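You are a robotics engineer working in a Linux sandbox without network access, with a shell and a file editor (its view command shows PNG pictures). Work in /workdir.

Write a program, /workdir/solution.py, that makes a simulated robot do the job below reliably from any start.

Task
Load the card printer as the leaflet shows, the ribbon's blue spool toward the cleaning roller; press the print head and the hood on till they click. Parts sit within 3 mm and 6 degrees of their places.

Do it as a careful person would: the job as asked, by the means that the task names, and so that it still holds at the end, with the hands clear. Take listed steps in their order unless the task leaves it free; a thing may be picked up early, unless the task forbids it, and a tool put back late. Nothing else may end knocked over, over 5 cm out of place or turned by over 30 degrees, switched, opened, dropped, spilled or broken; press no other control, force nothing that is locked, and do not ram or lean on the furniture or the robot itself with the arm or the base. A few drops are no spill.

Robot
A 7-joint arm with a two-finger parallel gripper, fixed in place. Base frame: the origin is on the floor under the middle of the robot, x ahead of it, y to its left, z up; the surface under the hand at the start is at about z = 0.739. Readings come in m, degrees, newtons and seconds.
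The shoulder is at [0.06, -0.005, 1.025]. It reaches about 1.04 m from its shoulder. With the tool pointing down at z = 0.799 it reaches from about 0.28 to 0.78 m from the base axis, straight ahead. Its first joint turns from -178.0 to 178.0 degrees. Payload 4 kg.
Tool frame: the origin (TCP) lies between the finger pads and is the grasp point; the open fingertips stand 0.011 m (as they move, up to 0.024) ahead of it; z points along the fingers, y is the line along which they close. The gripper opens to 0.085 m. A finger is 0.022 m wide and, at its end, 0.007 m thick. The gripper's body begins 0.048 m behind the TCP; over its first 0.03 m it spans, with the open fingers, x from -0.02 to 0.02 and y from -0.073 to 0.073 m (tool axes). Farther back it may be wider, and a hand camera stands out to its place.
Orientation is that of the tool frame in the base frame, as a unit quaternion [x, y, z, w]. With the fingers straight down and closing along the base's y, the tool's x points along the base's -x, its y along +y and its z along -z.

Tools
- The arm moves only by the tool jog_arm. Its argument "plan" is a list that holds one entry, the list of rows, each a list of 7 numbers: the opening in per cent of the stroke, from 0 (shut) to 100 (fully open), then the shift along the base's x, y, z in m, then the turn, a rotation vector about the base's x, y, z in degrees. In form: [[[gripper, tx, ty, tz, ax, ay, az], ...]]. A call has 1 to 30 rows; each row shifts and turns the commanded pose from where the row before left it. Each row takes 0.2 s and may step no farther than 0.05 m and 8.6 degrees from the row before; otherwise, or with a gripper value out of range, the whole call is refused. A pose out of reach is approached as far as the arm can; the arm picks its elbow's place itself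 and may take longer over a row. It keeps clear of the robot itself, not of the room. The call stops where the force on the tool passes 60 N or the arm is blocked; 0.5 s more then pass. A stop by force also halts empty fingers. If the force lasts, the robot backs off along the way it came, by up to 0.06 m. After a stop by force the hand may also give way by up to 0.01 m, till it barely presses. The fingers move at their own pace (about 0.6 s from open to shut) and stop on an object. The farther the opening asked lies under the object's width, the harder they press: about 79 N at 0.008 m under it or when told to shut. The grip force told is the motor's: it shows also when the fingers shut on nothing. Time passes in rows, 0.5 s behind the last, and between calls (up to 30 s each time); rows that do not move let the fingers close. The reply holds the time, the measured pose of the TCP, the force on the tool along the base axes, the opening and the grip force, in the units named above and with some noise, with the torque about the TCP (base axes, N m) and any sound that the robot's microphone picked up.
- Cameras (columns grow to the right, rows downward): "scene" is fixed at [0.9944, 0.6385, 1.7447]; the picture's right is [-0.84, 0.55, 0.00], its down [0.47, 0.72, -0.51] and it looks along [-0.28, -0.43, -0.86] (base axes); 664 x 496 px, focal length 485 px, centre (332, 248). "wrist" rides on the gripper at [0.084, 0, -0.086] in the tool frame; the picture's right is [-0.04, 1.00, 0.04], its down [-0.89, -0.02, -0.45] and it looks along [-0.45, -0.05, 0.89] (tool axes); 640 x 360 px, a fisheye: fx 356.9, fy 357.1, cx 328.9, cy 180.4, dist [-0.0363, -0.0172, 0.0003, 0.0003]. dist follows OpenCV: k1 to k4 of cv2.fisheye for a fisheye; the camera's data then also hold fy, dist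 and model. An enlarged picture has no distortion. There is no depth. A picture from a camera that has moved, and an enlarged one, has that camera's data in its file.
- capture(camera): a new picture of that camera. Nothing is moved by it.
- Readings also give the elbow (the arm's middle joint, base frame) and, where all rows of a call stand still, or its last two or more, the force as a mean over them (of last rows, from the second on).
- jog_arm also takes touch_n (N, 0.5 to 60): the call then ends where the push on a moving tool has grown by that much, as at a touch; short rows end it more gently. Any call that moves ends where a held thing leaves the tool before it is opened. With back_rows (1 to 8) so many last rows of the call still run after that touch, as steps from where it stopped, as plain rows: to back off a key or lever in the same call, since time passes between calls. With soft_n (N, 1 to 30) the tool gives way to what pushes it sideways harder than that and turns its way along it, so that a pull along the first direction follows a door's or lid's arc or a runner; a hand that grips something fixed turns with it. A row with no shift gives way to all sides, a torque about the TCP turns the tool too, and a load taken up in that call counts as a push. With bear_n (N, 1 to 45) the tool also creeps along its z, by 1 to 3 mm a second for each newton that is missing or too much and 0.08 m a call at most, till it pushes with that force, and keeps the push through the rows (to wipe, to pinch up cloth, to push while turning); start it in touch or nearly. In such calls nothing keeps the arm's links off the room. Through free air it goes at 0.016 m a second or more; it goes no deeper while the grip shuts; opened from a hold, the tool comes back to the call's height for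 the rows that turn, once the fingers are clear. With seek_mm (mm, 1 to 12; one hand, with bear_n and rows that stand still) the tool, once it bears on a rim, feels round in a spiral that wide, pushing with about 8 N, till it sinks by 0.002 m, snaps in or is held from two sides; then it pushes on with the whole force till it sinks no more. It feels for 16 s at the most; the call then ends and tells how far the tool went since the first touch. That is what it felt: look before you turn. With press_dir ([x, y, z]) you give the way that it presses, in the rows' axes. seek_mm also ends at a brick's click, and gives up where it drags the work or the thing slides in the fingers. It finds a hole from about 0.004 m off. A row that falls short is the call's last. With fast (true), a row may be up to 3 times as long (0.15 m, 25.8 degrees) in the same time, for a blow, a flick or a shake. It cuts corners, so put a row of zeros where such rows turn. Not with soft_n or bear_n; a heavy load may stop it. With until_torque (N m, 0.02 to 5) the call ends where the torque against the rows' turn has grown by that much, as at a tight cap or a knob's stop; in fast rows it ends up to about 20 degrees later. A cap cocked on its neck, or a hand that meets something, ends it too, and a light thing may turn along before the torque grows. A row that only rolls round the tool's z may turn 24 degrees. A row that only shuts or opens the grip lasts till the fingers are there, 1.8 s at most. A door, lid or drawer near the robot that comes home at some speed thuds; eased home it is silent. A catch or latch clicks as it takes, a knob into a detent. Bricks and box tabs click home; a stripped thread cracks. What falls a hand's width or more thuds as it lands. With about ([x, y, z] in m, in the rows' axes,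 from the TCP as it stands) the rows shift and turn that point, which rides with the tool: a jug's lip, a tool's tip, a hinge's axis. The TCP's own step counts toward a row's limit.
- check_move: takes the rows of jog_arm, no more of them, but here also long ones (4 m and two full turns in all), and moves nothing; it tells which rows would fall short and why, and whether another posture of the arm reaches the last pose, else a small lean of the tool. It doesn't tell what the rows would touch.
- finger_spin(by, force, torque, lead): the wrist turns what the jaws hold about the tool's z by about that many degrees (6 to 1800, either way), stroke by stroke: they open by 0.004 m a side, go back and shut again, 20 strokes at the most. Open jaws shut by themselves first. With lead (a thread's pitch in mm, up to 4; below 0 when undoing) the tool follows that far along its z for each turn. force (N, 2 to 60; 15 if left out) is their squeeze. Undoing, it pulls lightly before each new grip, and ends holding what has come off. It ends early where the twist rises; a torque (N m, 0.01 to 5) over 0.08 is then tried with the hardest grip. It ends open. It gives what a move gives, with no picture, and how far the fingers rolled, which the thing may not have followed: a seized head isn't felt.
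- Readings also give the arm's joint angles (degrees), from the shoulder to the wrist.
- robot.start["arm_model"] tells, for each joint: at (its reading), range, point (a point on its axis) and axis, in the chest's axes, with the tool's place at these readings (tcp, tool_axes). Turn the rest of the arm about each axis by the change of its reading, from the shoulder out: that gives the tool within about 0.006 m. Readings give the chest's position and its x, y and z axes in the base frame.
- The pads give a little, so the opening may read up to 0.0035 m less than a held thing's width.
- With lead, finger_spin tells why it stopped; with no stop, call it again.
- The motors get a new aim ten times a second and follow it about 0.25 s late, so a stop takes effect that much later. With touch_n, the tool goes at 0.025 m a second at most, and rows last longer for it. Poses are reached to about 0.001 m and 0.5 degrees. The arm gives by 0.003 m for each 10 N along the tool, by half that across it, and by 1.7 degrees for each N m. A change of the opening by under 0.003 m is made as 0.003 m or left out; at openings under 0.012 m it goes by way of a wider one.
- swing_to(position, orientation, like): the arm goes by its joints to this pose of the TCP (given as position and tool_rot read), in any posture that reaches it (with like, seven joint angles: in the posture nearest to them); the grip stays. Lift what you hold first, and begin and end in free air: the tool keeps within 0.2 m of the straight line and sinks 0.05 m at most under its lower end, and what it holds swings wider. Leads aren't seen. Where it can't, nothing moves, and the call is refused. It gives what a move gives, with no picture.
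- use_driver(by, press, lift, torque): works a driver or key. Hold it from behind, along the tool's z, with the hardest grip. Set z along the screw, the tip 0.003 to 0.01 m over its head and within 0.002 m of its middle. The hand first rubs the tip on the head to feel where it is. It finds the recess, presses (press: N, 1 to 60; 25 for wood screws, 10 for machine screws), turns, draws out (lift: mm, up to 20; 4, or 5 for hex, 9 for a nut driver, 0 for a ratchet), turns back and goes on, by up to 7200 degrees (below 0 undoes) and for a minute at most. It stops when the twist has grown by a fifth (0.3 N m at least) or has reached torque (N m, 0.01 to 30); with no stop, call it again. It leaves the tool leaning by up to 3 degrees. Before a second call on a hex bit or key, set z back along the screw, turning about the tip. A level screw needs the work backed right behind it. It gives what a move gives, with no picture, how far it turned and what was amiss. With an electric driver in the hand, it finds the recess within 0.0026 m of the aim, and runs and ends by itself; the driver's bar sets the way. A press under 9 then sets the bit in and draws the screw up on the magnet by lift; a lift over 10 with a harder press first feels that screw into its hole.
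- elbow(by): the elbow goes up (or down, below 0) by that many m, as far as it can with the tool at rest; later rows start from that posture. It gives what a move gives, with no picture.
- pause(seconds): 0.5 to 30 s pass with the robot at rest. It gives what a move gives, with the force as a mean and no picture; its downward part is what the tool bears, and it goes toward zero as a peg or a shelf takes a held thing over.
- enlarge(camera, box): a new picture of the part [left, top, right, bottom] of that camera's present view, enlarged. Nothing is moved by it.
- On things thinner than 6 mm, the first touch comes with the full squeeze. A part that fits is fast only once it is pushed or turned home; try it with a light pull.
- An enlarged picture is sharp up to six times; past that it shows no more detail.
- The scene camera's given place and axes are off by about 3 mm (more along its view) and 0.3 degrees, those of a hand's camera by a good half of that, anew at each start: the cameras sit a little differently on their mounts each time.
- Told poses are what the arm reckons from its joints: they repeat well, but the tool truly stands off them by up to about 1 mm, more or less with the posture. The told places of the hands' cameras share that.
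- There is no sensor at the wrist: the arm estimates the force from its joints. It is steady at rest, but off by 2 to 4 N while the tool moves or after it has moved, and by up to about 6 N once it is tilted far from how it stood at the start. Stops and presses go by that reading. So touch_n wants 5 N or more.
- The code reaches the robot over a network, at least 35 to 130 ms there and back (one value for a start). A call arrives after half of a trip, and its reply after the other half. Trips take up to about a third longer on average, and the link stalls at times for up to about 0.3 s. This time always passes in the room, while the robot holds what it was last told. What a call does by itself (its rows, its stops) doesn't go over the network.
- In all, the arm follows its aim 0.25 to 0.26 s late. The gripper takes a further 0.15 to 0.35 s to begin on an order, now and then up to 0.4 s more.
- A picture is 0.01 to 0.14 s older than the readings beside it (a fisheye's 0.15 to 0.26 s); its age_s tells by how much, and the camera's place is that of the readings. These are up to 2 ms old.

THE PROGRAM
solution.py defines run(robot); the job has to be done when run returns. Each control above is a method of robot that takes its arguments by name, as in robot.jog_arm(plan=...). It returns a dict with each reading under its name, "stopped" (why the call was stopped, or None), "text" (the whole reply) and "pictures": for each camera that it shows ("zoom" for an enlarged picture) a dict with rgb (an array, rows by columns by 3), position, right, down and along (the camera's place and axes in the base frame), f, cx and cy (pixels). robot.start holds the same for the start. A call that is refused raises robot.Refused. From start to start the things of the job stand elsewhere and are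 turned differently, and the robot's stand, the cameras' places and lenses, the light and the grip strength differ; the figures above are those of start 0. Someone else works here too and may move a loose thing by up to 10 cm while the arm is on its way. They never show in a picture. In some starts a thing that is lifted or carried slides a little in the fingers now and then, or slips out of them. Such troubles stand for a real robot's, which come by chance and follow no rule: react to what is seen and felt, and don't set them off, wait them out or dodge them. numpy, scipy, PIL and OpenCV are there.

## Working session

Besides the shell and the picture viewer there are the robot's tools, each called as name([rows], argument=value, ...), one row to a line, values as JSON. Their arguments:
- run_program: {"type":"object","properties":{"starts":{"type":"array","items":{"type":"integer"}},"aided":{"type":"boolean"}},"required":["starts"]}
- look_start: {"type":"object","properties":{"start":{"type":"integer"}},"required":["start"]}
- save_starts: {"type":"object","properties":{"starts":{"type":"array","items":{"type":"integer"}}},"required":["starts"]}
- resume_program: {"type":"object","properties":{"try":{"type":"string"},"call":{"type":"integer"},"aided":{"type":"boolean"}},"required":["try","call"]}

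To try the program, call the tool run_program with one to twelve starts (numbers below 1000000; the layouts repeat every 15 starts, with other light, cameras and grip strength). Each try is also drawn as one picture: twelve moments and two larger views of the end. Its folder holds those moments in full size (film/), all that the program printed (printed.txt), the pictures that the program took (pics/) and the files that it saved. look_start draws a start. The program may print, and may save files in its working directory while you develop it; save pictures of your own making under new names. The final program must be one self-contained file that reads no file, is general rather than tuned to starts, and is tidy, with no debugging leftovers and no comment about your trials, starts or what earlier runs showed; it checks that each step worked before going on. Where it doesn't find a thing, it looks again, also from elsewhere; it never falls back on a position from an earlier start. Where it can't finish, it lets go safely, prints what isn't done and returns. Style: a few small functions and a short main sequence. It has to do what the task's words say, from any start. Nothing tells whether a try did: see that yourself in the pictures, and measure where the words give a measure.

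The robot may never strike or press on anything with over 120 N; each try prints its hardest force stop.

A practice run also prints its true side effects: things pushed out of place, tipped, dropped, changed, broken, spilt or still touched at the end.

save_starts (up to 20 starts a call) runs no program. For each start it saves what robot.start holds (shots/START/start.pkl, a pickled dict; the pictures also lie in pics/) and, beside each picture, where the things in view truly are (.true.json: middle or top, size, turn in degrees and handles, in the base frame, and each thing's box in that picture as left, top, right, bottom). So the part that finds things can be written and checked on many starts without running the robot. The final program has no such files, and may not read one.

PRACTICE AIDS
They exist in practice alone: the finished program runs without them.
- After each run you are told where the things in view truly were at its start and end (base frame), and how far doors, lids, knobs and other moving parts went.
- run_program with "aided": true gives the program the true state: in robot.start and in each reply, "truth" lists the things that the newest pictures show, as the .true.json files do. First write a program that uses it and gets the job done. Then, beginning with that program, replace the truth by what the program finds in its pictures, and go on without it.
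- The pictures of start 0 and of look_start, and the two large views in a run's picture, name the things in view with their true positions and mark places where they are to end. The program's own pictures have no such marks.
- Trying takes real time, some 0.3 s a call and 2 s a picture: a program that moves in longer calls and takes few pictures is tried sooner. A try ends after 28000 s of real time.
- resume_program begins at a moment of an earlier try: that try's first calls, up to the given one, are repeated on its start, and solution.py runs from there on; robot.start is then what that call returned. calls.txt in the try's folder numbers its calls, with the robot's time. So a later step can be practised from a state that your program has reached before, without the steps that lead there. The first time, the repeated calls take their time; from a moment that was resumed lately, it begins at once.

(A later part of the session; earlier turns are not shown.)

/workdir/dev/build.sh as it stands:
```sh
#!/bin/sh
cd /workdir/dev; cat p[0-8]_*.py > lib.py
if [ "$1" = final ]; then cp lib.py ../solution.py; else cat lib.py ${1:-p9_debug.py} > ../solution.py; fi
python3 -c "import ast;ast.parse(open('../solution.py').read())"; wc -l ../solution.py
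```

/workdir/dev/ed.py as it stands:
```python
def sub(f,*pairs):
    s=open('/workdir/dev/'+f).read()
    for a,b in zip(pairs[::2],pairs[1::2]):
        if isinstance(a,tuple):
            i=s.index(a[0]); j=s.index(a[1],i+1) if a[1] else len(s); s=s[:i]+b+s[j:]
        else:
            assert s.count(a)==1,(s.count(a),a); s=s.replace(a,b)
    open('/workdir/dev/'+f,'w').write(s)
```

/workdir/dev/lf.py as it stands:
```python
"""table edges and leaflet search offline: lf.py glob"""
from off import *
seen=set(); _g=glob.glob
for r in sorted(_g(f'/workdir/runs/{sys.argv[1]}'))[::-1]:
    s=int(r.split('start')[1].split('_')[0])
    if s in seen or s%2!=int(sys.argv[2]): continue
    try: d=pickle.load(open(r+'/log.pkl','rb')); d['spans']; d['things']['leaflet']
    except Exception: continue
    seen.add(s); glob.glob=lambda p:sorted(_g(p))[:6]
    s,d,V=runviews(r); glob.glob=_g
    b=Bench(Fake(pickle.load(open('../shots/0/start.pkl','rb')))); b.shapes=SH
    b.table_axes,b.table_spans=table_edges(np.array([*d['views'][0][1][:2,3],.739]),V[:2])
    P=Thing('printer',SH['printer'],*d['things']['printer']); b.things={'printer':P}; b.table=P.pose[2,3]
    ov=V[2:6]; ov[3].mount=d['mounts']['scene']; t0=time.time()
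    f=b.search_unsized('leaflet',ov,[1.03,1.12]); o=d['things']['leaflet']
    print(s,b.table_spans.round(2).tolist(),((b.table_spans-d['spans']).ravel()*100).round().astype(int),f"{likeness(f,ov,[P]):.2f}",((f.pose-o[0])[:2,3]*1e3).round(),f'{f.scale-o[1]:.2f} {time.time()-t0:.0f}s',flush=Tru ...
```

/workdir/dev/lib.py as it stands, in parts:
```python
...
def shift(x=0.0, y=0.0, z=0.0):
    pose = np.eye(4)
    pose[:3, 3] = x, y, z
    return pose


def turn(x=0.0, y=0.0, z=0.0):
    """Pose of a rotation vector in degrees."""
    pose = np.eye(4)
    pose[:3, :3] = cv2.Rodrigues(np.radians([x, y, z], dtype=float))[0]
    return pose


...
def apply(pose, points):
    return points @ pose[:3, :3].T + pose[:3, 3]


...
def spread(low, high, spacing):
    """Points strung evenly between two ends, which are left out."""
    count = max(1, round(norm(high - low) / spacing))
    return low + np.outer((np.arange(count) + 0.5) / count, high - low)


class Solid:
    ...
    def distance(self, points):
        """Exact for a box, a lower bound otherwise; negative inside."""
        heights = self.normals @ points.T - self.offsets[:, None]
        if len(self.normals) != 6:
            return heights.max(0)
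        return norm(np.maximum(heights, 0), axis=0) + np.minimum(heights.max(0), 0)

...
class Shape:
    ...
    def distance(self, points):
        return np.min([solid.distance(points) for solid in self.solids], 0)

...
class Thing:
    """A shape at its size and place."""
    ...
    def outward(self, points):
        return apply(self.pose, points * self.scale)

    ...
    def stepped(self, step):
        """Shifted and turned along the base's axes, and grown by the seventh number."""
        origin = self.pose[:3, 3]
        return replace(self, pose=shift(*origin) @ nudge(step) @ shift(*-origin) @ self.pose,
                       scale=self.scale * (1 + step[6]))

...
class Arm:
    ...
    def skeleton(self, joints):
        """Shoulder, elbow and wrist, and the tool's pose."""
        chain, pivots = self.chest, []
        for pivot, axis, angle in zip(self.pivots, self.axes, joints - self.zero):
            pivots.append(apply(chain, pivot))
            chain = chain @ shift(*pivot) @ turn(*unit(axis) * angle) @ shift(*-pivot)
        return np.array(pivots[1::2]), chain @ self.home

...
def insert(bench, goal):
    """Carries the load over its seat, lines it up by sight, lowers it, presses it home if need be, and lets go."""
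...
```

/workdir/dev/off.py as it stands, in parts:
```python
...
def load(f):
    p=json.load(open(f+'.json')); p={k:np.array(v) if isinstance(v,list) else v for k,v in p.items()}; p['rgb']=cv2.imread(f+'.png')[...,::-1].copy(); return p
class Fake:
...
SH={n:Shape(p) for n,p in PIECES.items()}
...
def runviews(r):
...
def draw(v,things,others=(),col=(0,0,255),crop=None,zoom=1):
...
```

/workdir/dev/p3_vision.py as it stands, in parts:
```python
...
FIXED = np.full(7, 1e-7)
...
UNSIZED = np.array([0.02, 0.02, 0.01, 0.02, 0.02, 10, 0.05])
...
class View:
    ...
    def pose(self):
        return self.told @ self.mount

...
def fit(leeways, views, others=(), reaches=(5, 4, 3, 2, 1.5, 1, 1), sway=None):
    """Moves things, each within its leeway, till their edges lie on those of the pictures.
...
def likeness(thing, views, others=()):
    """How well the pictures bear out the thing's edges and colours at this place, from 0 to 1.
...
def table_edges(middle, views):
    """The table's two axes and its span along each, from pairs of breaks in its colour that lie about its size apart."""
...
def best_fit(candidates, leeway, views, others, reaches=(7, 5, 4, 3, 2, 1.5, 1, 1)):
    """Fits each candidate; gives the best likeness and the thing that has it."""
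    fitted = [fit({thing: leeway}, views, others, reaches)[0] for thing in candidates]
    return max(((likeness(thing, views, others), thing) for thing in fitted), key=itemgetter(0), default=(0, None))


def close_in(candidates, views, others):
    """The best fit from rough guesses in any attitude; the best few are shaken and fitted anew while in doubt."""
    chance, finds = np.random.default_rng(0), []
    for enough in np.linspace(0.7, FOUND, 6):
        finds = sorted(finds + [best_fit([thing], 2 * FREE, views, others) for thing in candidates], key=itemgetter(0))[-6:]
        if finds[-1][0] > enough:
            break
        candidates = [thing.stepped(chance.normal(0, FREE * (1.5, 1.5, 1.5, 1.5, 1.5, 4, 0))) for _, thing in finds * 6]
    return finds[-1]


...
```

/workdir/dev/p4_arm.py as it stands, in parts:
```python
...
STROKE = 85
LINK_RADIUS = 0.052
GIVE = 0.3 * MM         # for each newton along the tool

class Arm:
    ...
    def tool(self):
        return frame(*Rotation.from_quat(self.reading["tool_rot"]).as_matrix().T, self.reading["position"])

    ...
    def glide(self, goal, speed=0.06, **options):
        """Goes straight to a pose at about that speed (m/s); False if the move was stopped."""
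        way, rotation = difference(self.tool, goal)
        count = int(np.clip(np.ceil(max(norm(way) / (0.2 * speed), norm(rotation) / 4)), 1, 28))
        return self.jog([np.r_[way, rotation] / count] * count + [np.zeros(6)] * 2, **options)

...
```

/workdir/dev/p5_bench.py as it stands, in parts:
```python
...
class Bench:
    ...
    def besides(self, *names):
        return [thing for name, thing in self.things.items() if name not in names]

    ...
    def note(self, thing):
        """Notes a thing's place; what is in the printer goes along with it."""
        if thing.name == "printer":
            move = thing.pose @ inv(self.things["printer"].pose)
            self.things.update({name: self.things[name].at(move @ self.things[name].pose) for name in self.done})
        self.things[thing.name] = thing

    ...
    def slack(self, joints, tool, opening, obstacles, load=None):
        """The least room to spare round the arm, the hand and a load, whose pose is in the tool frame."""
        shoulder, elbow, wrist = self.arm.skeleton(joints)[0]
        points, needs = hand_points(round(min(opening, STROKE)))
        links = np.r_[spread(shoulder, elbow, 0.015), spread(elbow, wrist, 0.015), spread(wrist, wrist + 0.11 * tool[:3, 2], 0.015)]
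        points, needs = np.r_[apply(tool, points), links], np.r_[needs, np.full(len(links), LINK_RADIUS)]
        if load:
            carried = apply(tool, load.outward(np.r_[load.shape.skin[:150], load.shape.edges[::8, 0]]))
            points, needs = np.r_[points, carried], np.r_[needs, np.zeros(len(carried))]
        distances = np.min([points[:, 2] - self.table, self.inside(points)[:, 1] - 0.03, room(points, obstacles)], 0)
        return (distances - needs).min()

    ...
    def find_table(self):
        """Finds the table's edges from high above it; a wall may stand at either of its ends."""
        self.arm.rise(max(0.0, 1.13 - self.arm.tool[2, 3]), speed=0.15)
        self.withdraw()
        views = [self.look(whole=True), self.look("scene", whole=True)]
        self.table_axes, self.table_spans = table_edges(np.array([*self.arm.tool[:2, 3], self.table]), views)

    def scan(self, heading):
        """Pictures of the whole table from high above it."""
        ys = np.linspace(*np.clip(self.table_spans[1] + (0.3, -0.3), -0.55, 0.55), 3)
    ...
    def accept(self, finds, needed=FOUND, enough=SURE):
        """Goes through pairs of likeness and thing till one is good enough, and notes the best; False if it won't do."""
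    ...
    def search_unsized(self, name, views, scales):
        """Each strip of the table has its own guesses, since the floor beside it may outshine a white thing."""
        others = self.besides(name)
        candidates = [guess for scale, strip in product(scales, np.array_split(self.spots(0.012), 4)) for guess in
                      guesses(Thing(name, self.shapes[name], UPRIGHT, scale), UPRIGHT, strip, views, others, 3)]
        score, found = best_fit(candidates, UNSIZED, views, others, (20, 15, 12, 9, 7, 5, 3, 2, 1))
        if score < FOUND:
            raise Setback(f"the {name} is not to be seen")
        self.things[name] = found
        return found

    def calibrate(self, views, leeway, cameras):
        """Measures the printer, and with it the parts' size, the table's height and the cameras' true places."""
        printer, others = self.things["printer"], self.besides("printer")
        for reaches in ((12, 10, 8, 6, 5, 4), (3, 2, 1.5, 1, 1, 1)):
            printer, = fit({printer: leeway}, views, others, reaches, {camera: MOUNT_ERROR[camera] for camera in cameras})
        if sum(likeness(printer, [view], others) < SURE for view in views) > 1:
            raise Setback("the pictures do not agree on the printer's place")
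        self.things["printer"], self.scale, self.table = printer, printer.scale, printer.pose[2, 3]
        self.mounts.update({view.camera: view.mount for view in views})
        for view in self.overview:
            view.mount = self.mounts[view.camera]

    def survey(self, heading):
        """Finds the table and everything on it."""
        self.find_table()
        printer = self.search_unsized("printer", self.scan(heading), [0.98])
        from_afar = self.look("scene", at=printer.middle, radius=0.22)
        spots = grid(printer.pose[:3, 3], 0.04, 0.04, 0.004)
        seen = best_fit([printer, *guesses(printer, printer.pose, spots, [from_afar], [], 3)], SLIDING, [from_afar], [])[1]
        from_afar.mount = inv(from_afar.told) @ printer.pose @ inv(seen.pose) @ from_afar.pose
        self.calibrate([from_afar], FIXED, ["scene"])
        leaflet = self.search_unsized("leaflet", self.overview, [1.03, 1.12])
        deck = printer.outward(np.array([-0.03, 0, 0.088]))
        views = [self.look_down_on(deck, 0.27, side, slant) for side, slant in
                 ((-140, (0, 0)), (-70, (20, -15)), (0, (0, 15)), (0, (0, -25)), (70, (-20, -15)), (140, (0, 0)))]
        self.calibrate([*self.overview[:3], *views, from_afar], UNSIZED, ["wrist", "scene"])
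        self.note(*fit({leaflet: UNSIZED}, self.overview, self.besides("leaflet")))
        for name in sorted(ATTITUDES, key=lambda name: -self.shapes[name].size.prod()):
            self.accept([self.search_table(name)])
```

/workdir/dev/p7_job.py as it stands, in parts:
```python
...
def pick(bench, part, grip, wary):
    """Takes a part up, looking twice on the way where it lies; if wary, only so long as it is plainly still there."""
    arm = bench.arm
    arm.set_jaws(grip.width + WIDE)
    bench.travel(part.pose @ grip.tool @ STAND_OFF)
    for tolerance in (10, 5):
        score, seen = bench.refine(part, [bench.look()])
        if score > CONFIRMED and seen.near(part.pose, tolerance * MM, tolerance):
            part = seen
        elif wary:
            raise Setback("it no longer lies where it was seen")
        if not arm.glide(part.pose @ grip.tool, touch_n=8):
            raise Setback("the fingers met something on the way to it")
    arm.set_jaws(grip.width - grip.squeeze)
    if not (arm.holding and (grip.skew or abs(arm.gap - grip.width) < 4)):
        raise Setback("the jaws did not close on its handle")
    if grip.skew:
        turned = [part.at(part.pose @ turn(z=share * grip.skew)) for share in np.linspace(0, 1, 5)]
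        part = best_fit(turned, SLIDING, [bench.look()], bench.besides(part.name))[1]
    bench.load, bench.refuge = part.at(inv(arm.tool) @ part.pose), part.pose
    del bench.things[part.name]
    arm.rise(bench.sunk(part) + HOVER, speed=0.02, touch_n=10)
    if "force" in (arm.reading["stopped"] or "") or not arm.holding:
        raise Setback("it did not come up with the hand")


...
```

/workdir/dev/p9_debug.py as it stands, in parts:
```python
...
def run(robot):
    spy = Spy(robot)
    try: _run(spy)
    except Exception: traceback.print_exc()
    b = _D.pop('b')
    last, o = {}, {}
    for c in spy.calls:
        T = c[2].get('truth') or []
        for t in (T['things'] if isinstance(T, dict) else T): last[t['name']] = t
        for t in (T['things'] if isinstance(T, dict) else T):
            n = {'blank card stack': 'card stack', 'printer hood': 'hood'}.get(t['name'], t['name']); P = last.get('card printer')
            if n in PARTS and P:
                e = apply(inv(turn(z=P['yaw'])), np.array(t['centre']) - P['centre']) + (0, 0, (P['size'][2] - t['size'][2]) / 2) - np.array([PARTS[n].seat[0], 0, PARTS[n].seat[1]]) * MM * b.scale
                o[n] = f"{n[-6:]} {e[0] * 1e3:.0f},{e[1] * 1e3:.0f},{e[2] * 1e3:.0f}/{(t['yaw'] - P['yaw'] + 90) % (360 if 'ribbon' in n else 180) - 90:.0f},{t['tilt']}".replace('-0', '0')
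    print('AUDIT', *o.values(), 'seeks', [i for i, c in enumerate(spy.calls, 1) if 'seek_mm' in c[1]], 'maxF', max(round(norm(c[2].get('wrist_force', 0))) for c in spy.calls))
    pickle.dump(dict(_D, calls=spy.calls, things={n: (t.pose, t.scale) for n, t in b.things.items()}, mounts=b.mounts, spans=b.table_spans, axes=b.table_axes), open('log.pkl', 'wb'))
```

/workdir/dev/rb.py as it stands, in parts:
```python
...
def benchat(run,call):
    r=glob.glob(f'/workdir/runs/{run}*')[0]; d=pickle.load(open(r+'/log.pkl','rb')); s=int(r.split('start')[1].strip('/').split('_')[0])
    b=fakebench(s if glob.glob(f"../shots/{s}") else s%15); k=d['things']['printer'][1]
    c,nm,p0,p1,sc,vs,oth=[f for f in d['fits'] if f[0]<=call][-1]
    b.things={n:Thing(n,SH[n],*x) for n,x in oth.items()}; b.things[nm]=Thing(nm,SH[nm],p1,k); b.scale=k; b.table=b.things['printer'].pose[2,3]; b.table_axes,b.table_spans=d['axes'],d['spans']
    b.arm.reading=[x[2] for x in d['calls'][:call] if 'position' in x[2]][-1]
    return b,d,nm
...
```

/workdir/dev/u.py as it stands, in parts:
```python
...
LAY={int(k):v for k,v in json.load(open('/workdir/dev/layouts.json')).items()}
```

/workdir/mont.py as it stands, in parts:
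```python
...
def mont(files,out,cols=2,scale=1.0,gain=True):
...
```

```bash
cd /workdir/dev; export OMP_NUM_THREADS=1; python3 - <<'E'
from ed import sub
sub('p3_vision.py','def close_in(','''def size_up(candidates, views, others):
    """The best fit for a large thing of unknown size; it is tried anew from all round, since inner lines can mislead it."""
    best = (0, None)
    while candidates:
        score, found = best_fit(candidates, UNSIZED, views, others, (20, 15, 12, 9, 7, 5, 3, 2, 1))
        hops = [*np.diag(UNSIZED), *np.diag(-UNSIZED)] if score > best[0] + 0.02 else []
        best, candidates = max(best, (score, found), key=itemgetter(0)), [found.stepped(1.5 * hop) for hop in hops]
    return best


def close_in(''')
sub('p5_bench.py','best_fit(candidates, UNSIZED, views, others, (20, 15, 12, 9, 7, 5, 3, 2, 1))','size_up(candidates, views, others)',
'self.note(*fit({leaflet: UNSIZED}, self.overview, self.besides("leaflet")))','self.accept([size_up([leaflet], self.overview, self.besides("leaflet"))])')
E
./build.sh; sed -i 's/print(s,b.table_spans.round(2).tolist(),((b.table_spans-d\[.spans.\]).ravel()\*100).round().astype(int),/print(s,f"old {likeness(Thing("leaflet",SH["leaflet"],*o),ov,[P]):.2f} z {(f.pose[2,3]-b.table)*1e3:.0f} k {f.scale:.2f} ratio {f.scale\/P.scale\/(LAY[s%15]["card printer leaflet"]["size"][0]\/.392)*LAY[s%15]["card printer"]["size"][0]\/.413 if "card printer leaflet" in LAY[s%15] else 0:.2f}",/' lf.py
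(timeout 570 python3 lf.py '0[23]*' 0 > /tmp/l0 2>&1 &) ; timeout 570 python3 lf.py '0[23]*' 1 > /tmp/l1 2>&1; sleep 5; cat /tmp/l0 /tmp/l1
```

```text
1512 ../solution.py
910 old 0.71 z 5 k 1.02 ratio 0.99 0.81 [3. 3.] -0.01 24s
906 old 0.63 z 5 k 1.01 ratio 0.00 0.71 [-3. -2.] -0.00 16s
46 old 0.51 z -2 k 1.00 ratio 1.00 0.72 [-1. -3.] -0.00 13s
48 old 0.75 z -1 k 1.13 ratio 1.00 0.76 [-0. -0.] 0.00 16s
44 old 0.53 z -0 k 1.00 ratio 1.00 0.72 [-2. -3.] 0.00 8s
36 old 0.45 z 3 k 1.02 ratio 0.00 0.62 [ 2. -2.] 0.00 15s
32 old 0.73 z 2 k 1.08 ratio 1.00 0.68 [-2.  4.] 0.02 9s
42 old 0.28 z 5 k 1.05 ratio 0.00 0.57 [-10. -22.] -0.10 9s
40 old 0.75 z 2 k 1.00 ratio 0.97 0.76 [4. 6.] -0.03 16s
38 old 0.65 z -2 k 1.03 ratio 0.00 0.77 [3. 1.] -0.01 18s
34 old 0.74 z -0 k 1.10 ratio 1.00 0.76 [-0. -0.] -0.00 21s
30 old 0.77 z -1 k 0.99 ratio 0.99 0.77 [-2. -0.] -0.00 18s
28 old 0.68 z 1 k 1.00 ratio 1.00 0.75 [1. 1.] -0.00 15s
26 old 0.58 z -2 k 1.15 ratio 0.99 0.70 [-3. -0.] -0.01 20s
24 old 0.61 z 2 k 1.08 ratio 1.00 0.77 [-2. -2.] -0.00 20s
22 old 0.74 z 2 k 1.02 ratio 1.00 0.75 [1. 0.] 0.00 12s
18 [[0.17, 1.01], [-0.62, 0.64]] [-1  1  2  2] 0.73 [-2. -1.] -0.00 23s
905 old 0.18 z 1 k 1.13 ratio 0.99 0.57 [-800. -292.] 0.07 16s
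49 old 0.61 z -5 k 1.10 ratio 0.99 0.71 [-9.  5.] 0.02 14s
47 old 0.76 z -6 k 1.08 ratio 1.00 0.72 [-9.  7.] 0.03 14s
45 old 0.78 z -1 k 1.00 ratio 1.00 0.78 [0. 0.] -0.00 12s
43 old 0.43 z 3 k 0.99 ratio 0.99 0.63 [3. 1.] -0.01 8s
37 old 0.68 z 3 k 1.00 ratio 0.98 0.76 [5. 3.] -0.01 16s
31 old 0.66 z -3 k 1.00 ratio 1.00 0.70 [-2. -1.] -0.00 14s
41 old 0.65 z 1 k 1.02 ratio 0.88 0.63 [ 9. 30.] -0.12 14s
39 old 0.53 z 2 k 1.09 ratio 1.00 0.69 [-2. -0.] 0.01 19s
35 old 0.74 z 5 k 1.11 ratio 0.98 0.79 [3. 7.] -0.02 21s
33 old 0.72 z -2 k 1.14 ratio 1.00 0.81 [-2. -6.] 0.02 22s
25 old 0.56 z 1 k 1.02 ratio 0.99 0.76 [ 0. -1.] -0.01 16s
29 old 0.70 z -1 k 1.00 ratio 0.99 0.69 [-1. -0.] -0.00 17s
27 old 0.35 z 4 k 1.04 ratio 0.00 0.76 [-17. -11.] 0.02 20s
19 old 0.66 z -3 k 1.11 ratio 1.00 0.68 [-1. -1.] 0.00 20s
17 old 0.61 z 1 k 1.08 ratio 1.00 0.74 [-2. -2.] -0.00 15s
```

```bash
cd /workdir/dev; export OMP_NUM_THREADS=1; cat > /tmp/q.py <<'E'
import sys; sys.path.insert(0,'/workdir/dev')
from off import *
_g=glob.glob; ims=[]
for r in ('/workdir/runs/026_start41','/workdir/runs/026_start42'):
    glob.glob=lambda p:sorted(_g(p))[:6]
    s,d,V=runviews(r); glob.glob=_g
    b=Bench(Fake(pickle.load(open('../shots/0/start.pkl','rb')))); b.shapes=SH
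    b.table_axes,b.table_spans=table_edges(np.array([*d['views'][0][1][:2,3],.739]),V[:2])
    P=Thing('printer',SH['printer'],*d['things']['printer']); b.things={'printer':P}; b.table=P.pose[2,3]
    ov=V[2:6]; ov[3].mount=d['mounts']['scene']; t0=time.time()
    f=b.search_unsized('leaflet',ov,[1.03,1.12]); o=d['things']['leaflet']
    for v in ov: v.mount=d['mounts'][v.camera]
    sc,g=size_up([f],ov,[P]); print(sc,g.scale,f.scale)
    ims+=[draw(v,[g],[P],zoom=2) for v in (ov[1],ov[2],ov[3])]
mont(ims,'/tmp/a.png',3,.36,False)
E
python3 /tmp/q.py
```

```text
0.6475856828393218 1.1100921942572146 1.0227164056460663
0.5863218704498041 1.0471465433668643 1.0456335687786695
```

View /tmp/a.png

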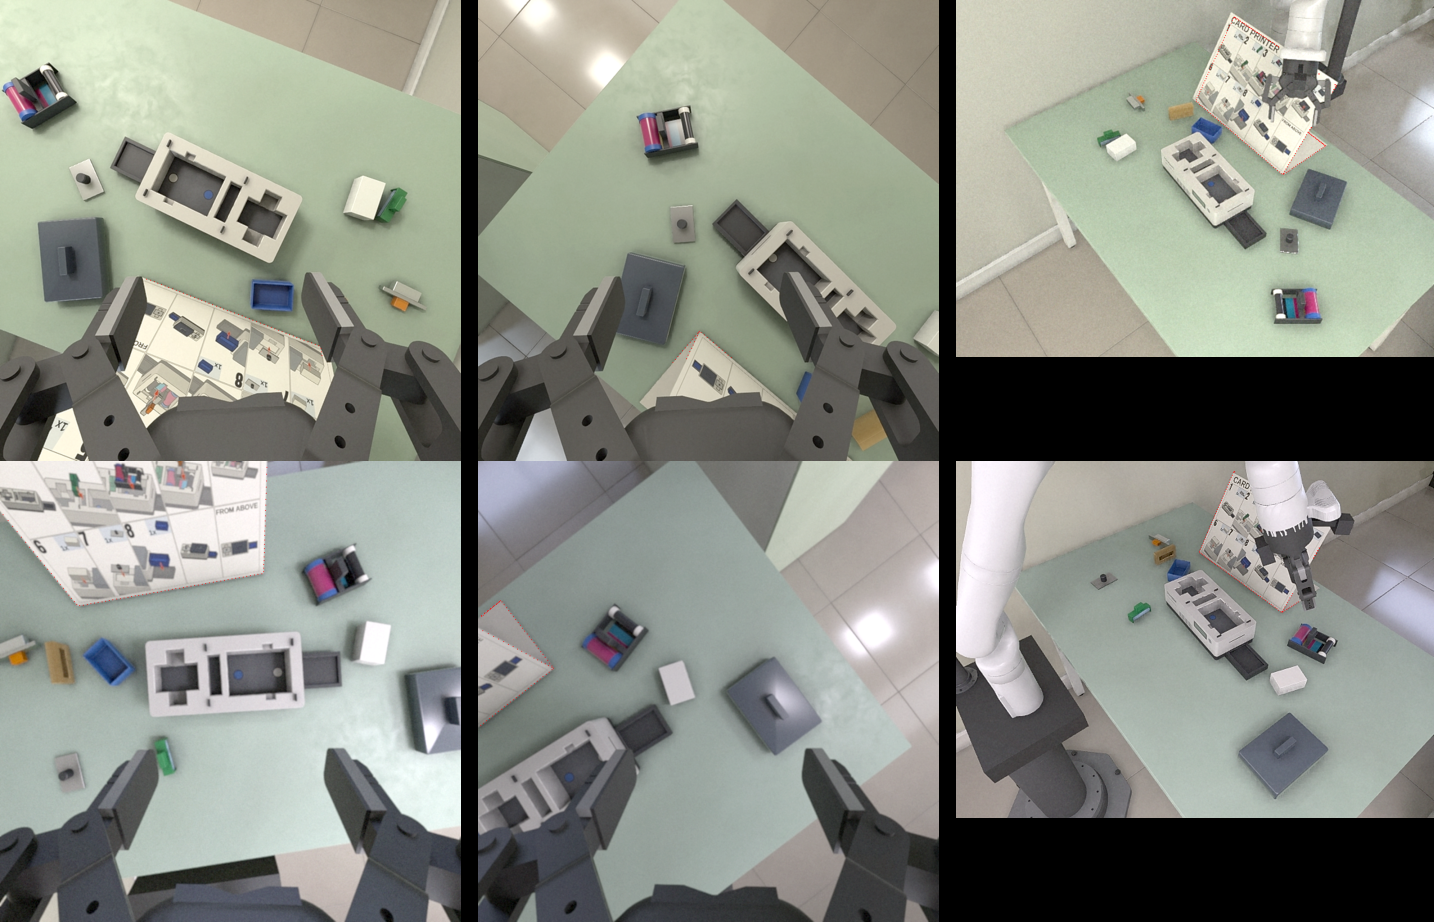

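```bash
cd /workdir/dev; export OMP_NUM_THREADS=1; python3 - <<'E'
from ed import sub
sub('p5_bench.py','''        """Finds the table's edges from high above it; a wall may stand at either of its ends."""''','''        """Finds the table's edges from high above it, as a wall may stand at either end; gives the pictures taken."""''',
'''self.table]), views)

    def scan''','''self.table]), views)
        return views

    def scan''',
'''        self.find_table()
        printer = self.search_unsized("printer", self.scan(heading), [0.98])''','''        wide = self.find_table() + self.scan(heading)
        printer = self.search_unsized("printer", self.overview, [0.98])''',
'''        self.calibrate([from_afar], FIXED, ["scene"])
        leaflet = self.search_unsized("leaflet", self.overview, [1.03, 1.12])''','''        self.calibrate([from_afar], FIXED, ["scene"], wide)
        leaflet = self.search_unsized("leaflet", wide, [1.03, 1.12])''',
'UNSIZED, ["wrist", "scene"])','UNSIZED, ["wrist", "scene"], wide)',
'size_up([leaflet], self.overview,','size_up([leaflet], wide + views,',
'def calibrate(self, views, leeway, cameras):','def calibrate(self, views, leeway, cameras, earlier_views):',
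'for view in self.overview:\n            view.mount','for view in earlier_views:\n            view.mount')
E
./build.sh; cat > lf.py <<'E'
"""table edges and leaflet search offline: lf.py glob parity"""
from off import *
seen=set(); _g=glob.glob
for r in sorted(_g(f'/workdir/runs/{sys.argv[1]}'))[::-1]:
    s=int(r.split('start')[1].split('_')[0])
    if s in seen or s%2!=int(sys.argv[2]): continue
    try: d=pickle.load(open(r+'/log.pkl','rb')); d['spans']; d['things']['leaflet']
    except Exception: continue
    seen.add(s); glob.glob=lambda p:sorted(_g(p))[:13]
    s,d,V=runviews(r); glob.glob=_g
    b=Bench(Fake(pickle.load(open('../shots/0/start.pkl','rb')))); b.shapes=SH
    b.table_axes,b.table_spans=table_edges(np.array([*d['views'][0][1][:2,3],.739]),V[:2])
    P=Thing('printer',SH['printer'],*d['things']['printer']); b.things={'printer':P}; b.table=P.pose[2,3]
    ov=V[:6]; ov[1].mount=ov[5].mount=d['mounts']['scene']; t0=time.time()
    f=b.search_unsized('leaflet',ov,[1.03,1.12]); s1=likeness(f,ov,[P])
    for v in V: v.mount=d['mounts'][v.camera]
    sc,g=size_up([f],ov+V[7:13],[P]); L=LAY[s%15]
    k=L["card printer leaflet"]["size"][0]/.392/(L["card printer"]["size"][0]/.413)*P.scale if "card printer leaflet" in L else np.nan
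    print(s,s%15,f'{s1:.2f} {sc:.2f} k {f.scale:.2f} {g.scale:.2f} true {k:.2f}',((g.pose-f.pose)[:3,3]*1e3).round(),f'{time.time()-t0:.0f}s',flush=True)
E
(timeout 1100 python3 lf.py '0[23]*' 0 > /tmp/l0 2>&1 &) ; timeout 1100 python3 lf.py '0[23]*' 1 > /tmp/l1 2>&1; sleep 45; cat /tmp/l0 /tmp/l1
```

```text
1513 ../solution.py
910 10 0.84 0.78 k 1.03 1.02 true 1.03 [2. 5. 4.] 37s
906 6 0.74 0.76 k 1.00 1.01 true nan [ 2.  3. -4.] 28s
46 1 0.72 0.67 k 1.00 1.00 true 1.00 [2. 3. 4.] 28s
48 3 0.77 0.70 k 1.13 1.14 true 1.14 [1. 1. 5.] 31s
44 14 0.73 0.74 k 1.00 1.00 true 1.00 [2. 3. 3.] 22s
36 6 0.64 0.65 k 1.01 1.01 true nan [-1.  1.  3.] 37s
32 2 0.74 0.65 k 1.08 1.08 true 1.08 [ 1. -0.  4.] 24s
42 12 0.60 0.56 k 1.02 1.03 true nan [ 3.  5. -3.] 19s
40 10 0.81 0.79 k 1.03 1.01 true 1.03 [-0.  4.  0.] 34s
38 8 0.82 0.83 k 1.01 1.01 true nan [ 0.  1. -2.] 33s
34 4 0.75 0.68 k 1.10 1.09 true 1.11 [2. 5. 3.] 40s
30 0 0.79 0.77 k 0.99 0.98 true 1.00 [3. 4. 4.] 37s
28 13 0.75 0.74 k 1.00 1.00 true 1.00 [-1.  0.  1.] 28s
26 11 0.71 0.69 k 1.12 1.16 true 1.16 [ 1. -4.  4.] 37s
24 9 0.79 0.75 k 1.08 1.09 true 1.08 [3. 2. 1.] 41s
22 7 0.77 0.76 k 1.02 1.02 true 1.02 [0. 1. 2.] 24s
18 3 0.72 0.70 k 1.01 1.01 true 1.14 [2. 0. 1.] 42s
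905 5 0.57 0.53 k 1.11 1.14 true 1.14 [-4.  6. -4.] 24s
49 4 0.76 0.67 k 1.10 1.10 true 1.11 [5. 1. 7.] 29s
47 2 0.72 0.76 k 1.08 1.07 true 1.09 [ 6.  3. 10.] 30s
45 0 0.80 0.78 k 1.00 1.00 true 1.00 [ 0. -0.  2.] 28s
43 13 0.63 0.62 k 1.01 1.01 true 1.00 [0. 2. 5.] 17s
37 7 0.78 0.68 k 1.01 1.02 true 1.02 [ 2. -2.  7.] 36s
31 1 0.75 0.74 k 1.00 0.99 true 1.00 [2. 2. 3.] 28s
41 11 0.79 0.70 k 1.16 1.16 true 1.16 [1. 2. 4.] 28s
39 9 0.67 0.72 k 1.08 1.07 true 1.09 [ 2. -1. -0.] 36s
35 5 0.82 0.76 k 1.14 1.13 true 1.14 [ 6. -2. 11.] 37s
33 3 0.83 0.78 k 1.14 1.14 true 1.14 [0. 2. 5.] 40s
25 10 0.81 0.75 k 1.03 1.03 true 1.03 [2. 3. 5.] 27s
29 14 0.78 0.78 k 1.00 1.00 true 1.00 [2. 1. 2.] 31s
27 12 0.77 0.79 k 1.04 1.04 true nan [2. 2. 1.] 37s
19 4 0.69 0.67 k 1.11 1.11 true 1.11 [2. 2. 6.] 42s
17 2 0.76 0.75 k 1.08 1.08 true 1.08 [2. 2. 2.] 32s
```

```bash
cd /workdir/dev; export OMP_NUM_THREADS=1; python3 - <<'E'
from ed import sub
sub('p3_vision.py',('    best = (0, None)\n    while candidates','def close_in('),'''    best, ways = (0, None), 0.025 * np.array([(0, 0), (1, 0), (-1, 0), (0, 1), (0, -1)])
    while candidates:
        score, found = best_fit(candidates, UNSIZED, views, others, (20, 15, 12, 9, 7, 5, 3, 2, 1))
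        candidates = [found.stepped(np.r_[way, np.zeros(4), growth])
                      for way, growth in product(ways, (-0.06, 0, 0.1)) if score > best[0] + 0.02]
        best = max(best, (score, found), key=itemgetter(0))
    return best


''')
E
./build.sh; (for g in '020_start18' '026_start42' '022_start26'; do python3 lf.py $g 0; done > /tmp/l0 2>&1 &) ; for g in '032_start905' '026_start41' '023_start33'; do python3 lf.py $g 1; done; sleep 20; cat /tmp/l0
```

```text
1514 ../solution.py
905 5 0.57 0.53 k 1.11 1.14 true 1.14 [-4.  6. -4.] 27s
41 11 0.79 0.76 k 1.15 1.15 true 1.16 [0. 1. 2.] 32s
33 3 0.82 0.78 k 1.14 1.14 true 1.14 [0. 2. 5.] 45s
18 3 0.72 0.78 k 1.01 1.13 true 1.14 [ -9. -22.   1.] 46s
42 12 0.60 0.56 k 1.02 1.03 true nan [ 3.  5. -3.] 20s
26 11 0.71 0.69 k 1.12 1.13 true 1.16 [ 4. -9.  5.] 41s
```

```bash
cd /workdir/dev; export OMP_NUM_THREADS=1; grep -n "def size_up" -A12 p3_vision.py; cat > /tmp/q.py <<'E'
import sys; sys.path.insert(0,'/workdir/dev')
from rb import *
b,d,nm=benchat('032_start905',143)
L=Thing('leaflet',SH['leaflet'],shift(.296,.037,.736)@turn(z=89),.446/.392)
for c in (137,140,141,142,143,144):
    r=d['calls'][c-1][2]; j=np.array(r['joint angles'])
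    sh,el,wr=b.arm.skeleton(j)[0]
    pts=spread(sh,el,0.005)
    dist=L.distance(pts,0.3); i=dist.argmin()
    co=L.outward(L.shape.solids[0].corners); top=co[co[:,2]>co[:,2].max()-.003]
    E=np.concatenate([spread(top[a],top[b_],0.002) for a in range(len(top)) for b_ in range(a)])
    D=norm(pts[:,None]-E[None],axis=2); k=np.unravel_index(D.argmin(),D.shape)
    print(c,j[1],'min',dist.min().round(4),i,'exact',D.min().round(4),k[0],E[k[1]],'leant' in r['text'])
print(b.arm.pivots, b.arm.zero)
E
python3 /tmp/q.py
```

```text
266:def size_up(candidates, views, others):
267-    """The best fit for a large thing of unknown size; it is tried anew from all round, since inner lines can mislead it."""
268-    best, ways = (0, None), 0.025 * np.array([(0, 0), (1, 0), (-1, 0), (0, 1), (0, -1)])
269-    while candidates:
270-        score, found = best_fit(candidates, UNSIZED, views, others, (20, 15, 12, 9, 7, 5, 3, 2, 1))
271-        candidates = [found.stepped(np.r_[way, np.zeros(4), growth])
272-                      for way, growth in product(ways, (-0.06, 0, 0.1)) if score > best[0] + 0.02]
273-        best = max(best, (score, found), key=itemgetter(0))
274-    return best
275-
276-
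277-def close_in(candidates, views, others):
278-    """The best fit from rough guesses in any attitude; the best few are shaken and fitted anew while in doubt."""
137 71.4 min 0.0668 34 exact 0.0668 34 [0.2358 0.0641 1.0182] False
140 74.3 min 0.0578 35 exact 0.0578 35 [0.2359 0.0661 1.0182] False
141 76.4 min 0.0512 36 exact 0.0512 36 [0.2359 0.0701 1.0182] True
142 76.3 min 0.0515 36 exact 0.0515 36 [0.2359 0.0701 1.0182] True
143 76.0 min 0.0524 36 exact 0.0524 36 [0.2359 0.0681 1.0182] True
144 76.9 min 0.0485 35 exact 0.0485 35 [0.2357 0.0561 1.0182] True
[[ 0.06    0.     -0.1284]
 [ 0.0563 -0.0039  0.    ]
 [ 0.1348 -0.0884  0.1761]
 [ 0.2141 -0.1643  0.3556]
 [ 0.3753 -0.035   0.3839]
 [ 0.4589  0.0288  0.3965]
 [ 0.4589  0.0291  0.229 ]] [-43.94  33.19 -86.39  79.47  33.35  96.76 142.75]
```

```bash
cd /workdir/dev; export OMP_NUM_THREADS=1; python3 - <<'E'
from ed import sub
sub('p4_arm.py','LINK_RADIUS = 0.052\n','LINK_ROOM = (0.066, 0.058, 0.052)   # kept free round the axes of the upper arm, the forearm and the wrist\n')
sub('p5_bench.py',('        links = np.r_[spread(shoulder','        if load:'),'''        links = [spread(*ends, 0.015) for ends in ((shoulder, elbow), (elbow, wrist), (wrist, wrist + 0.11 * tool[:3, 2]))]
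        points, needs = np.vstack([apply(tool, points), *links]), np.r_[needs, np.repeat(LINK_ROOM, list(map(len, links)))]
''')
sub('p7_job.py','if not arm.glide(part.pose @ grip.tool, touch_n=8):','if not arm.glide(part.pose @ grip.tool, touch_n=9):')
sub('p9_debug.py',"    print('AUDIT', *o.values(),","""    if 'card printer leaflet' in last and 'leaflet' in b.things:
        t, L = last['card printer leaflet'], b.things['leaflet']; o['L'] = f"leaflet {norm(L.middle - t['centre']) * 1e3:.0f}/{(L.scale * .392 - t['size'][0]) * 1e3:.0f}"
    print('AUDIT', *o.values(), 'leant', [i for i, c in enumerate(spy.calls, 1) if 'leant' in c[2]['text']][:4],""")
E
./build.sh; (python3 feas.py 0 1 2 3 4 5 6 7 > /tmp/l0 2>&1 &); python3 feas.py 8 9 10 11 12 13 14 > /tmp/l1 2>&1; sleep 30; cat /tmp/l0 /tmp/l1 | cut -c1-330; python3 first.py 2>&1 | tail -5
```

```text
1516 ../solution.py
0 [-0.48  0.77] -0.27 0.62 16s roller w32 c16 0/53>0/53 | ssette w34 c18 40/39>40/54 | t head w30 c24 23/128>65/39 | hood w16 c8 0/77>0/53 |  stack w55 c8 0/101>0/48 | weight w22 c28 25/37>25/57 | atcher w60 c10 5/42>5/56
1 [-0.48  0.75] -0.36 0.50 37s roller w29 c21 10/40>10/48 | ssette w12 c12 10/47>10/83 w31 c17 0/83>0/46 | t head w28 c21 3/44>5/91 w28 c33 25/107>65/75 | hood w15 c9 0/88>0/44 |  stack w50 c9 0/80>0/50 | weight w21 c25 0/96>0/48 | atcher w2 c73 25/31>25/75
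2 [-0.61  0.63] -0.41 0.48 14s roller w32 c18 5/44>5/62 | ssette w13 c11 10/40>10/81 | t head w30 c23 28/56>60/67 | hood w16 c8 0/105>0/63 |  stack w55 c8 0/114>0/52 | weight w23 c26 20/31>20/67 | atcher w61 c11 10/58>10/72
3 [-0.63  0.62] -0.38 0.37 18s roller w32 c19 10/38>10/72 | ssette w34 c17 20/51>20/66 | t head w30 c26 33/93>55/75 | hood w16 c8 0/110>0/71 |  stack w54 c20 10/116>10/85 w54 c8 0/83>0/61 | weight w22 c22 0/41>0/58 | atcher w60 c11 10/51>10/79
4 [-0.53  0.71] -0.36 0.41 14s roller w12 c11 5/71>5/85 | ssette w33 c14 0/54>0/76 | t head w29 c29 38/105>50/45 | hood w15 c8 0/105>0/74 |  stack w53 c16 15/106>15/77 | weight w22 c27 10/39>10/87 | atcher w59 c11 10/42>10/59
5 [-0.44  0.8 ] -0.16 0.62 24s roller w11 c12 5/41>5/79 | ssette w12 c9 0/82>0/58 | t head w28 c23 2/116>0/85 w28 c38 45/65>45/65 | hood w56 c14 10/42>10/69 |  stack w51 c10 5/77>5/89 | weight w21 c22 0/104>0/84 | atcher w57 c17 10/65>10/38
6 [-0.7   0.54] -0.44 0.26 7s roller w32 c14 0/68>0/85 | ssette w13 c11 30/36>30/108 | t head w30 c23 28/118>60/74 w30 c17 0/84>0/73 | hood w16 c8 0/67>0/75 |  stack w55 c12 15/36>15/96 | weight w23 c25 10/46>10/90 | atcher w61 c8 0/40>0/55
7 [-0.44  0.8 ] -0.28 0.57 13s roller w32 c16 0/82>0/73 | ssette w33 c19 30/33>30/83 | t head w30 c29 38/57>50/80 | hood w16 c8 0/83>0/76 |  stack w54 c8 0/112>0/66 | weight w22 c22 0/50>0/64 | atcher w60 c8 0/53>0/84
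8 [-0.64  0.6 ] -0.46 0.33 19s roller w11 c10 0/61>0/82 | ssette w31 c20 20/37>20/63 | t head w28 c30 7/36>5/81 w28 c38 60/88>30/46 | hood w15 c9 0/53>0/75 |  stack w50 c9 0/103>0/88 | weight w20 c25 0/36>0/87 | atcher w55 c12 10/104>10/48
9 [-0.8   0.44] -0.59 0.32 21s roller w11 c10 0/47>0/69 | ssette w12 c21 55/22>55/58 w12 c9 0/81>0/65 | t head w28 c21 3/111>5/102 w28 c43 55/55>35/35 | hood w15 c10 5/40>5/65 |  stack w51 c9 0/92>0/72 | weight w21 c22 0/64>0/70 | atcher w57 c9 0/69>0/53
10 [-0.29  0.96] -0.10 0.79 50s roller w12 c9 0/103>0/56 | ssette w36 c121SKEW 60/28>60/103 w13 c11 10/44>10/47 | t head w30 c17 2/121>0/98 w30 c30 45/58>45/66 | hood w60 c11 5/60>5/41 |  stack w55 c8 0/71>0/73 | weight w22 c28 35/31>35/85 | atcher w61 c51 25/110>26/28
11 [-0.34  0.9 ] -0.18 0.71 27s roller w11 c12 5/43>5/64 | ssette w12 c65 55/38>55/78 w12 c9 0/100>0/42 | t head w28 c26 18/108>70/76 w28 c20 5/83>5/42 | hood w15 c10 5/50>5/48 |  stack w50 c10 5/48>5/64 | weight w21 c30 15/37>15/56 | atcher w56 c20 15/103>15/31
12 [-0.72  0.54] -0.54 0.34 13s roller w11 c10 0/112>0/78 | ssette w12 c13 25/33>25/107 | t head w28 c37 43/87>45/53 | hood w15 c9 0/48>0/74 |  stack w50 c10 5/49>5/79 | weight w21 c25 0/96>0/77 | atcher w55 c13 15/81>15/59
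13 [-0.64  0.61] -0.48 0.45 14s roller w11 c12 5/53>5/85 | ssette w31 c14 0/78>0/70 | t head w28 c26 7/21>5/78 w28 c38 45/88>45/62 | hood w15 c10 5/111>5/73 |  stack w50 c12 10/38>10/89 | weight w21 c29 10/41>10/87 | atcher w56 c9 0/90>0/48
14 [-0.5   0.74] -0.33 0.55 15s roller w32 c18 5/107>5/50 | ssette w13 c11 10/46>10/46 | t head w30 c17 2/113>0/88 w30 c30 45/98>45/97 | hood w16 c8 0/88>0/56 |  stack w54 c12 15/31>15/46 | weight w22 c26 15/73>15/47 | atcher w60 c15 5/43>5/83
[(1.082, 0.16, 39, 3), (1.088, 0.16, 910, 3), (1.09, 0.16, 905, 2), (1.091, 0.18, 3, 2), (1.107, 0.18, 16, 2), (1.108, 0.21, 911, 2), (1.108, 0.24, 908, 2), (1.11, 0.2, 14, 2)]
[(1.119, 0.41, 21, 2), (1.12, 0.41, 8, 2), (1.119, 0.41, 915, 2), (1.12, 0.4, 5, 2), (1.12, 0.4, 916, 2), (1.119, 0.39, 15, 2), (1.119, 0.38, 19, 2), (1.119, 0.38, 33, 2)]
[(1.125, 0.22, 22, 4), (1.125, 0.22, 47, 4), (1.125, 0.2, 906, 4)]
```

run_program(starts=[50,51,52,53,54,55], aided=true)

```text
start 50: the program ran to its end; ended at 667 s after 358 calls; force stops 0; side effects: none; picture: runs/033_start50/film.png
truly, at the start (base frame, m): cleaning roller middle [0.763, -0.07, 0.759], turned 40.0 degrees; ribbon cassette middle [0.422, 0.406, 0.767], turned -94.0 degrees; blank card stack middle [0.601, -0.111, 0.754], turned 138.0 degrees; card weight middle [0.472, 0.199, 0.749], turned 99.0 degrees; card catcher middle [0.555, 0.444, 0.753], turned -176.0 degrees; print head middle [0.463, -0.028, 0.744], turned 29.0 degrees; printer hood middle [0.466, 0.611, 0.763], turned -23.0 degrees; card printer leaflet middle [0.307, 0.05, 0.877], turned 88.0 degrees
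truly, at the end (base frame, m): blank card stack middle [0.595, 0.028, 0.798], turned -121.0 degrees; card weight middle [0.596, 0.028, 0.829], turned 58.0 degrees; card catcher middle [0.746, 0.273, 0.768], turned -122.0 degrees; printer hood middle [0.668, 0.148, 0.847], turned 58.0 degrees; card printer middle [0.669, 0.149, 0.781], turned 58.0 degrees
card weight: it did not come up with the hand
The printer is loaded.
AUDIT roller 1,-1,0/0,0 ssette 1,0,0/0,0  stack 1,-1,1/1,0 weight 1,-2,0/0,0 atcher 0,0,1/0,0 t head 0,0,1/0,0 hood 1,0,0/0,0 leaflet 3/0 leant [] seeks [] maxF 36

start 51: the program ran to its end; ended at 849 s after 424 calls; force stops 0; side effects: none; picture: runs/033_start51/film.png
truly, at the start (base frame, m): cleaning roller middle [0.616, 0.243, 0.774], turned -76.0 degrees; ribbon cassette middle [0.82, -0.364, 0.782], turned -134.0 degrees; blank card stack middle [0.783, 0.13, 0.768], turned -51.0 degrees; card weight middle [0.779, -0.099, 0.763], turned -1.0 degrees; card catcher middle [0.641, -0.368, 0.767], turned 8.0 degrees; print head middle [0.492, 0.166, 0.758], turned -33.0 degrees; printer hood middle [0.467, -0.454, 0.778], turned -169.0 degrees; card printer middle [0.61, -0.09, 0.797], turned -70.0 degrees
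truly, at the end (base frame, m): blank card stack middle [0.559, 0.055, 0.815], turned -70.0 degrees; card weight middle [0.558, 0.053, 0.849], turned 110.0 degrees; card catcher middle [0.663, -0.237, 0.783], turned 109.0 degrees; printer hood middle [0.609, -0.088, 0.869], turned -70.0 degrees; card printer middle [0.61, -0.09, 0.797], turned -70.0 degrees
cleaning roller: it did not come up with the hand
ribbon cassette: the arm was stopped on its way: the held thing left the tool; the commanded pose is now the measured one
print head: it did not come up with the hand
The printer is loaded.
AUDIT roller 0,1,1/0,0 ssette 0,1,1/0,0  stack 0,2,0/0,0 weight 1,0,0/0,0 atcher 0,0,0/-1,0 t head 0,0,0/0,0 hood 0,0,1/0,0 leaflet 5/-6 leant [] seeks [379] maxF 22

start 52: the program ran to its end; ended at 697 s after 361 calls; force stops 0; side effects: none; picture: runs/033_start52/film.png
truly, at the start (base frame, m): cleaning roller middle [0.534, -0.291, 0.758], turned 7.0 degrees; ribbon cassette middle [0.717, 0.551, 0.766], turned -142.0 degrees; blank card stack middle [0.478, -0.023, 0.752], turned 117.0 degrees; card weight middle [0.719, -0.099, 0.747], turned -13.0 degrees; card catcher middle [0.54, 0.451, 0.751], turned 72.0 degrees; print head middle [0.467, -0.281, 0.742], turned -160.0 degrees; printer hood middle [0.363, 0.461, 0.762], turned -41.0 degrees; card printer leaflet middle [0.297, -0.004, 0.86], turned 87.0 degrees; card printer middle [0.592, 0.171, 0.781], turned 121.0 degrees
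truly, at the end (base frame, m): blank card stack middle [0.669, 0.043, 0.799], turned 121.0 degrees; card weight middle [0.67, 0.043, 0.832], turned -59.0 degrees; card catcher middle [0.514, 0.302, 0.767], turned 121.0 degrees; printer hood middle [0.593, 0.169, 0.851], turned -59.0 degrees; card printer middle [0.592, 0.171, 0.781], turned 121.0 degrees
print head: it no longer lies where it was seen
print head: it met something above its seat
The printer is loaded.
AUDIT roller 0,0,0/0,0 ssette 0,-1,0/0,0  stack 1,0,0/0,0 weight 1,-1,0/0,0 atcher -1,-1,0/0,0 t head 0,-1,1/0,1 hood 0,0,0/0,0 leaflet 2/-3 leant [] seeks [160] maxF 31

start 53: the program ran to its end; ended at 643 s after 340 calls; force stops 0; side effects: none; picture: runs/033_start53/film.png
truly, at the start (base frame, m): cleaning roller middle [0.622, 0.288, 0.768], turned 75.0 degrees; ribbon cassette middle [0.768, -0.356, 0.776], turned 146.0 degrees; blank card stack middle [0.489, 0.174, 0.763], turned 104.0 degrees; card weight middle [0.762, 0.029, 0.758], turned 84.0 degrees; card catcher middle [0.492, -0.273, 0.762], turned -11.0 degrees; print head middle [0.741, 0.232, 0.753], turned -156.0 degrees; printer hood middle [0.53, -0.453, 0.772], turned -99.0 degrees; card printer middle [0.622, -0.054, 0.789], turned -72.0 degrees
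truly, at the end (base frame, m): blank card stack middle [0.578, 0.077, 0.805], turned 109.0 degrees; card weight middle [0.577, 0.076, 0.836], turned 109.0 degrees; card catcher middle [0.667, -0.189, 0.776], turned -71.0 degrees; printer hood middle [0.621, -0.053, 0.854], turned -71.0 degrees; card printer middle [0.622, -0.054, 0.789], turned -71.0 degrees
print head: the arm was stopped on its way: the held thing left the tool; the commanded pose is now the measured one
The printer is loaded.
AUDIT roller 0,1,0/0,0 ssette 0,0,0/0,0  stack 1,1,0/0,0 weight 1,0,0/0,0 atcher 1,-1,0/0,0 t head 0,-1,0/0,0 hood 1,-1,0/0,0 leaflet 3/-0 leant [] seeks [298] maxF 40

start 54: the program ran to its end; ended at 726 s after 382 calls; force stops 0; side effects: none; picture: runs/033_start54/film.png
truly, at the start (base frame, m): cleaning roller middle [0.663, 0.292, 0.768], turned 86.0 degrees; ribbon cassette middle [0.89, -0.319, 0.776], turned 112.0 degrees; blank card stack middle [0.476, -0.302, 0.763], turned -28.0 degrees; card weight middle [0.574, 0.355, 0.758], turned -156.0 degrees; card catcher middle [0.657, 0.112, 0.762], turned -156.0 degrees; print head middle [0.442, 0.052, 0.753], turned 177.0 degrees; printer hood middle [0.454, -0.568, 0.772], turned 46.0 degrees; card printer middle [0.64, -0.175, 0.79], turned -93.0 degrees
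truly, at the end (base frame, m): card weight middle [0.649, -0.033, 0.838], turned 87.0 degrees; card catcher middle [0.631, -0.32, 0.777], turned 86.0 degrees; printer hood middle [0.64, -0.173, 0.856], turned 87.0 degrees; card printer middle [0.64, -0.175, 0.79], turned -93.0 degrees
card weight: it does not sit in its place
The printer is loaded.
AUDIT roller 0,1,0/0,0 ssette 0,0,0/0,0  stack 0,1,0/0,0 weight 0,2,0/0,0 atcher 0,-1,1/-1,0 t head 0,0,0/0,0 hood 0,0,0/0,0 leaflet 4/-6 leant [] seeks [299] maxF 38

start 55: the program ran to its end; ended at 1729 s after 788 calls; force stops 0; side effects: none; picture: runs/033_start55/film.png
truly, at the start (base frame, m): cleaning roller middle [0.516, 0.036, 0.76], turned -122.0 degrees; ribbon cassette middle [0.72, 0.749, 0.769], turned 80.0 degrees; blank card stack middle [0.643, -0.138, 0.754], turned 144.0 degrees; card weight middle [0.708, 0.594, 0.749], turned -132.0 degrees; card catcher middle [0.507, 0.236, 0.753], turned 60.0 degrees; print head middle [0.417, -0.12, 0.744], turned 10.0 degrees; printer hood middle [0.42, 0.532, 0.764], turned -109.0 degrees; card printer leaflet middle [0.346, 0.174, 0.862], turned 86.0 degrees; print head rest middle [0.523, -0.077, 0.744], turned 92.0 degrees; card printer middle [0.699, 0.266, 0.783], turned 64.0 degrees
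truly, at the end (base frame, m): blank card stack middle [0.638, 0.097, 0.801], turned 70.0 degrees; card weight middle [0.639, 0.097, 0.835], turned -110.0 degrees; card catcher middle [0.743, 0.388, 0.77], turned 70.0 degrees; printer hood middle [0.69, 0.238, 0.854], turned -110.0 degrees; card printer middle [0.69, 0.24, 0.783], turned 70.0 degrees; card printer leaflet middle [0.346, 0.174, 0.862], turned 86.0 degrees
ribbon cassette: it did not come up with the hand
card stack: it did not come up with the hand
card catcher: it does not go home in its seat
card catcher: it no longer lies where it was seen
card catcher: it does not go home in its seat
The printer is loaded.
AUDIT roller 1,0,1/0,0 ssette 1,-1,1/0,0  stack 0,0,0/0,0 weight 1,-1,0/0,0 atcher 2,1,1/0,0 t head 0,-1,0/0,0 hood 0,-1,0/0,0 leaflet 5/-1 leant [652, 653, 655, 656] seeks [421, 463, 476, 548, 559, 568] maxF 14
```

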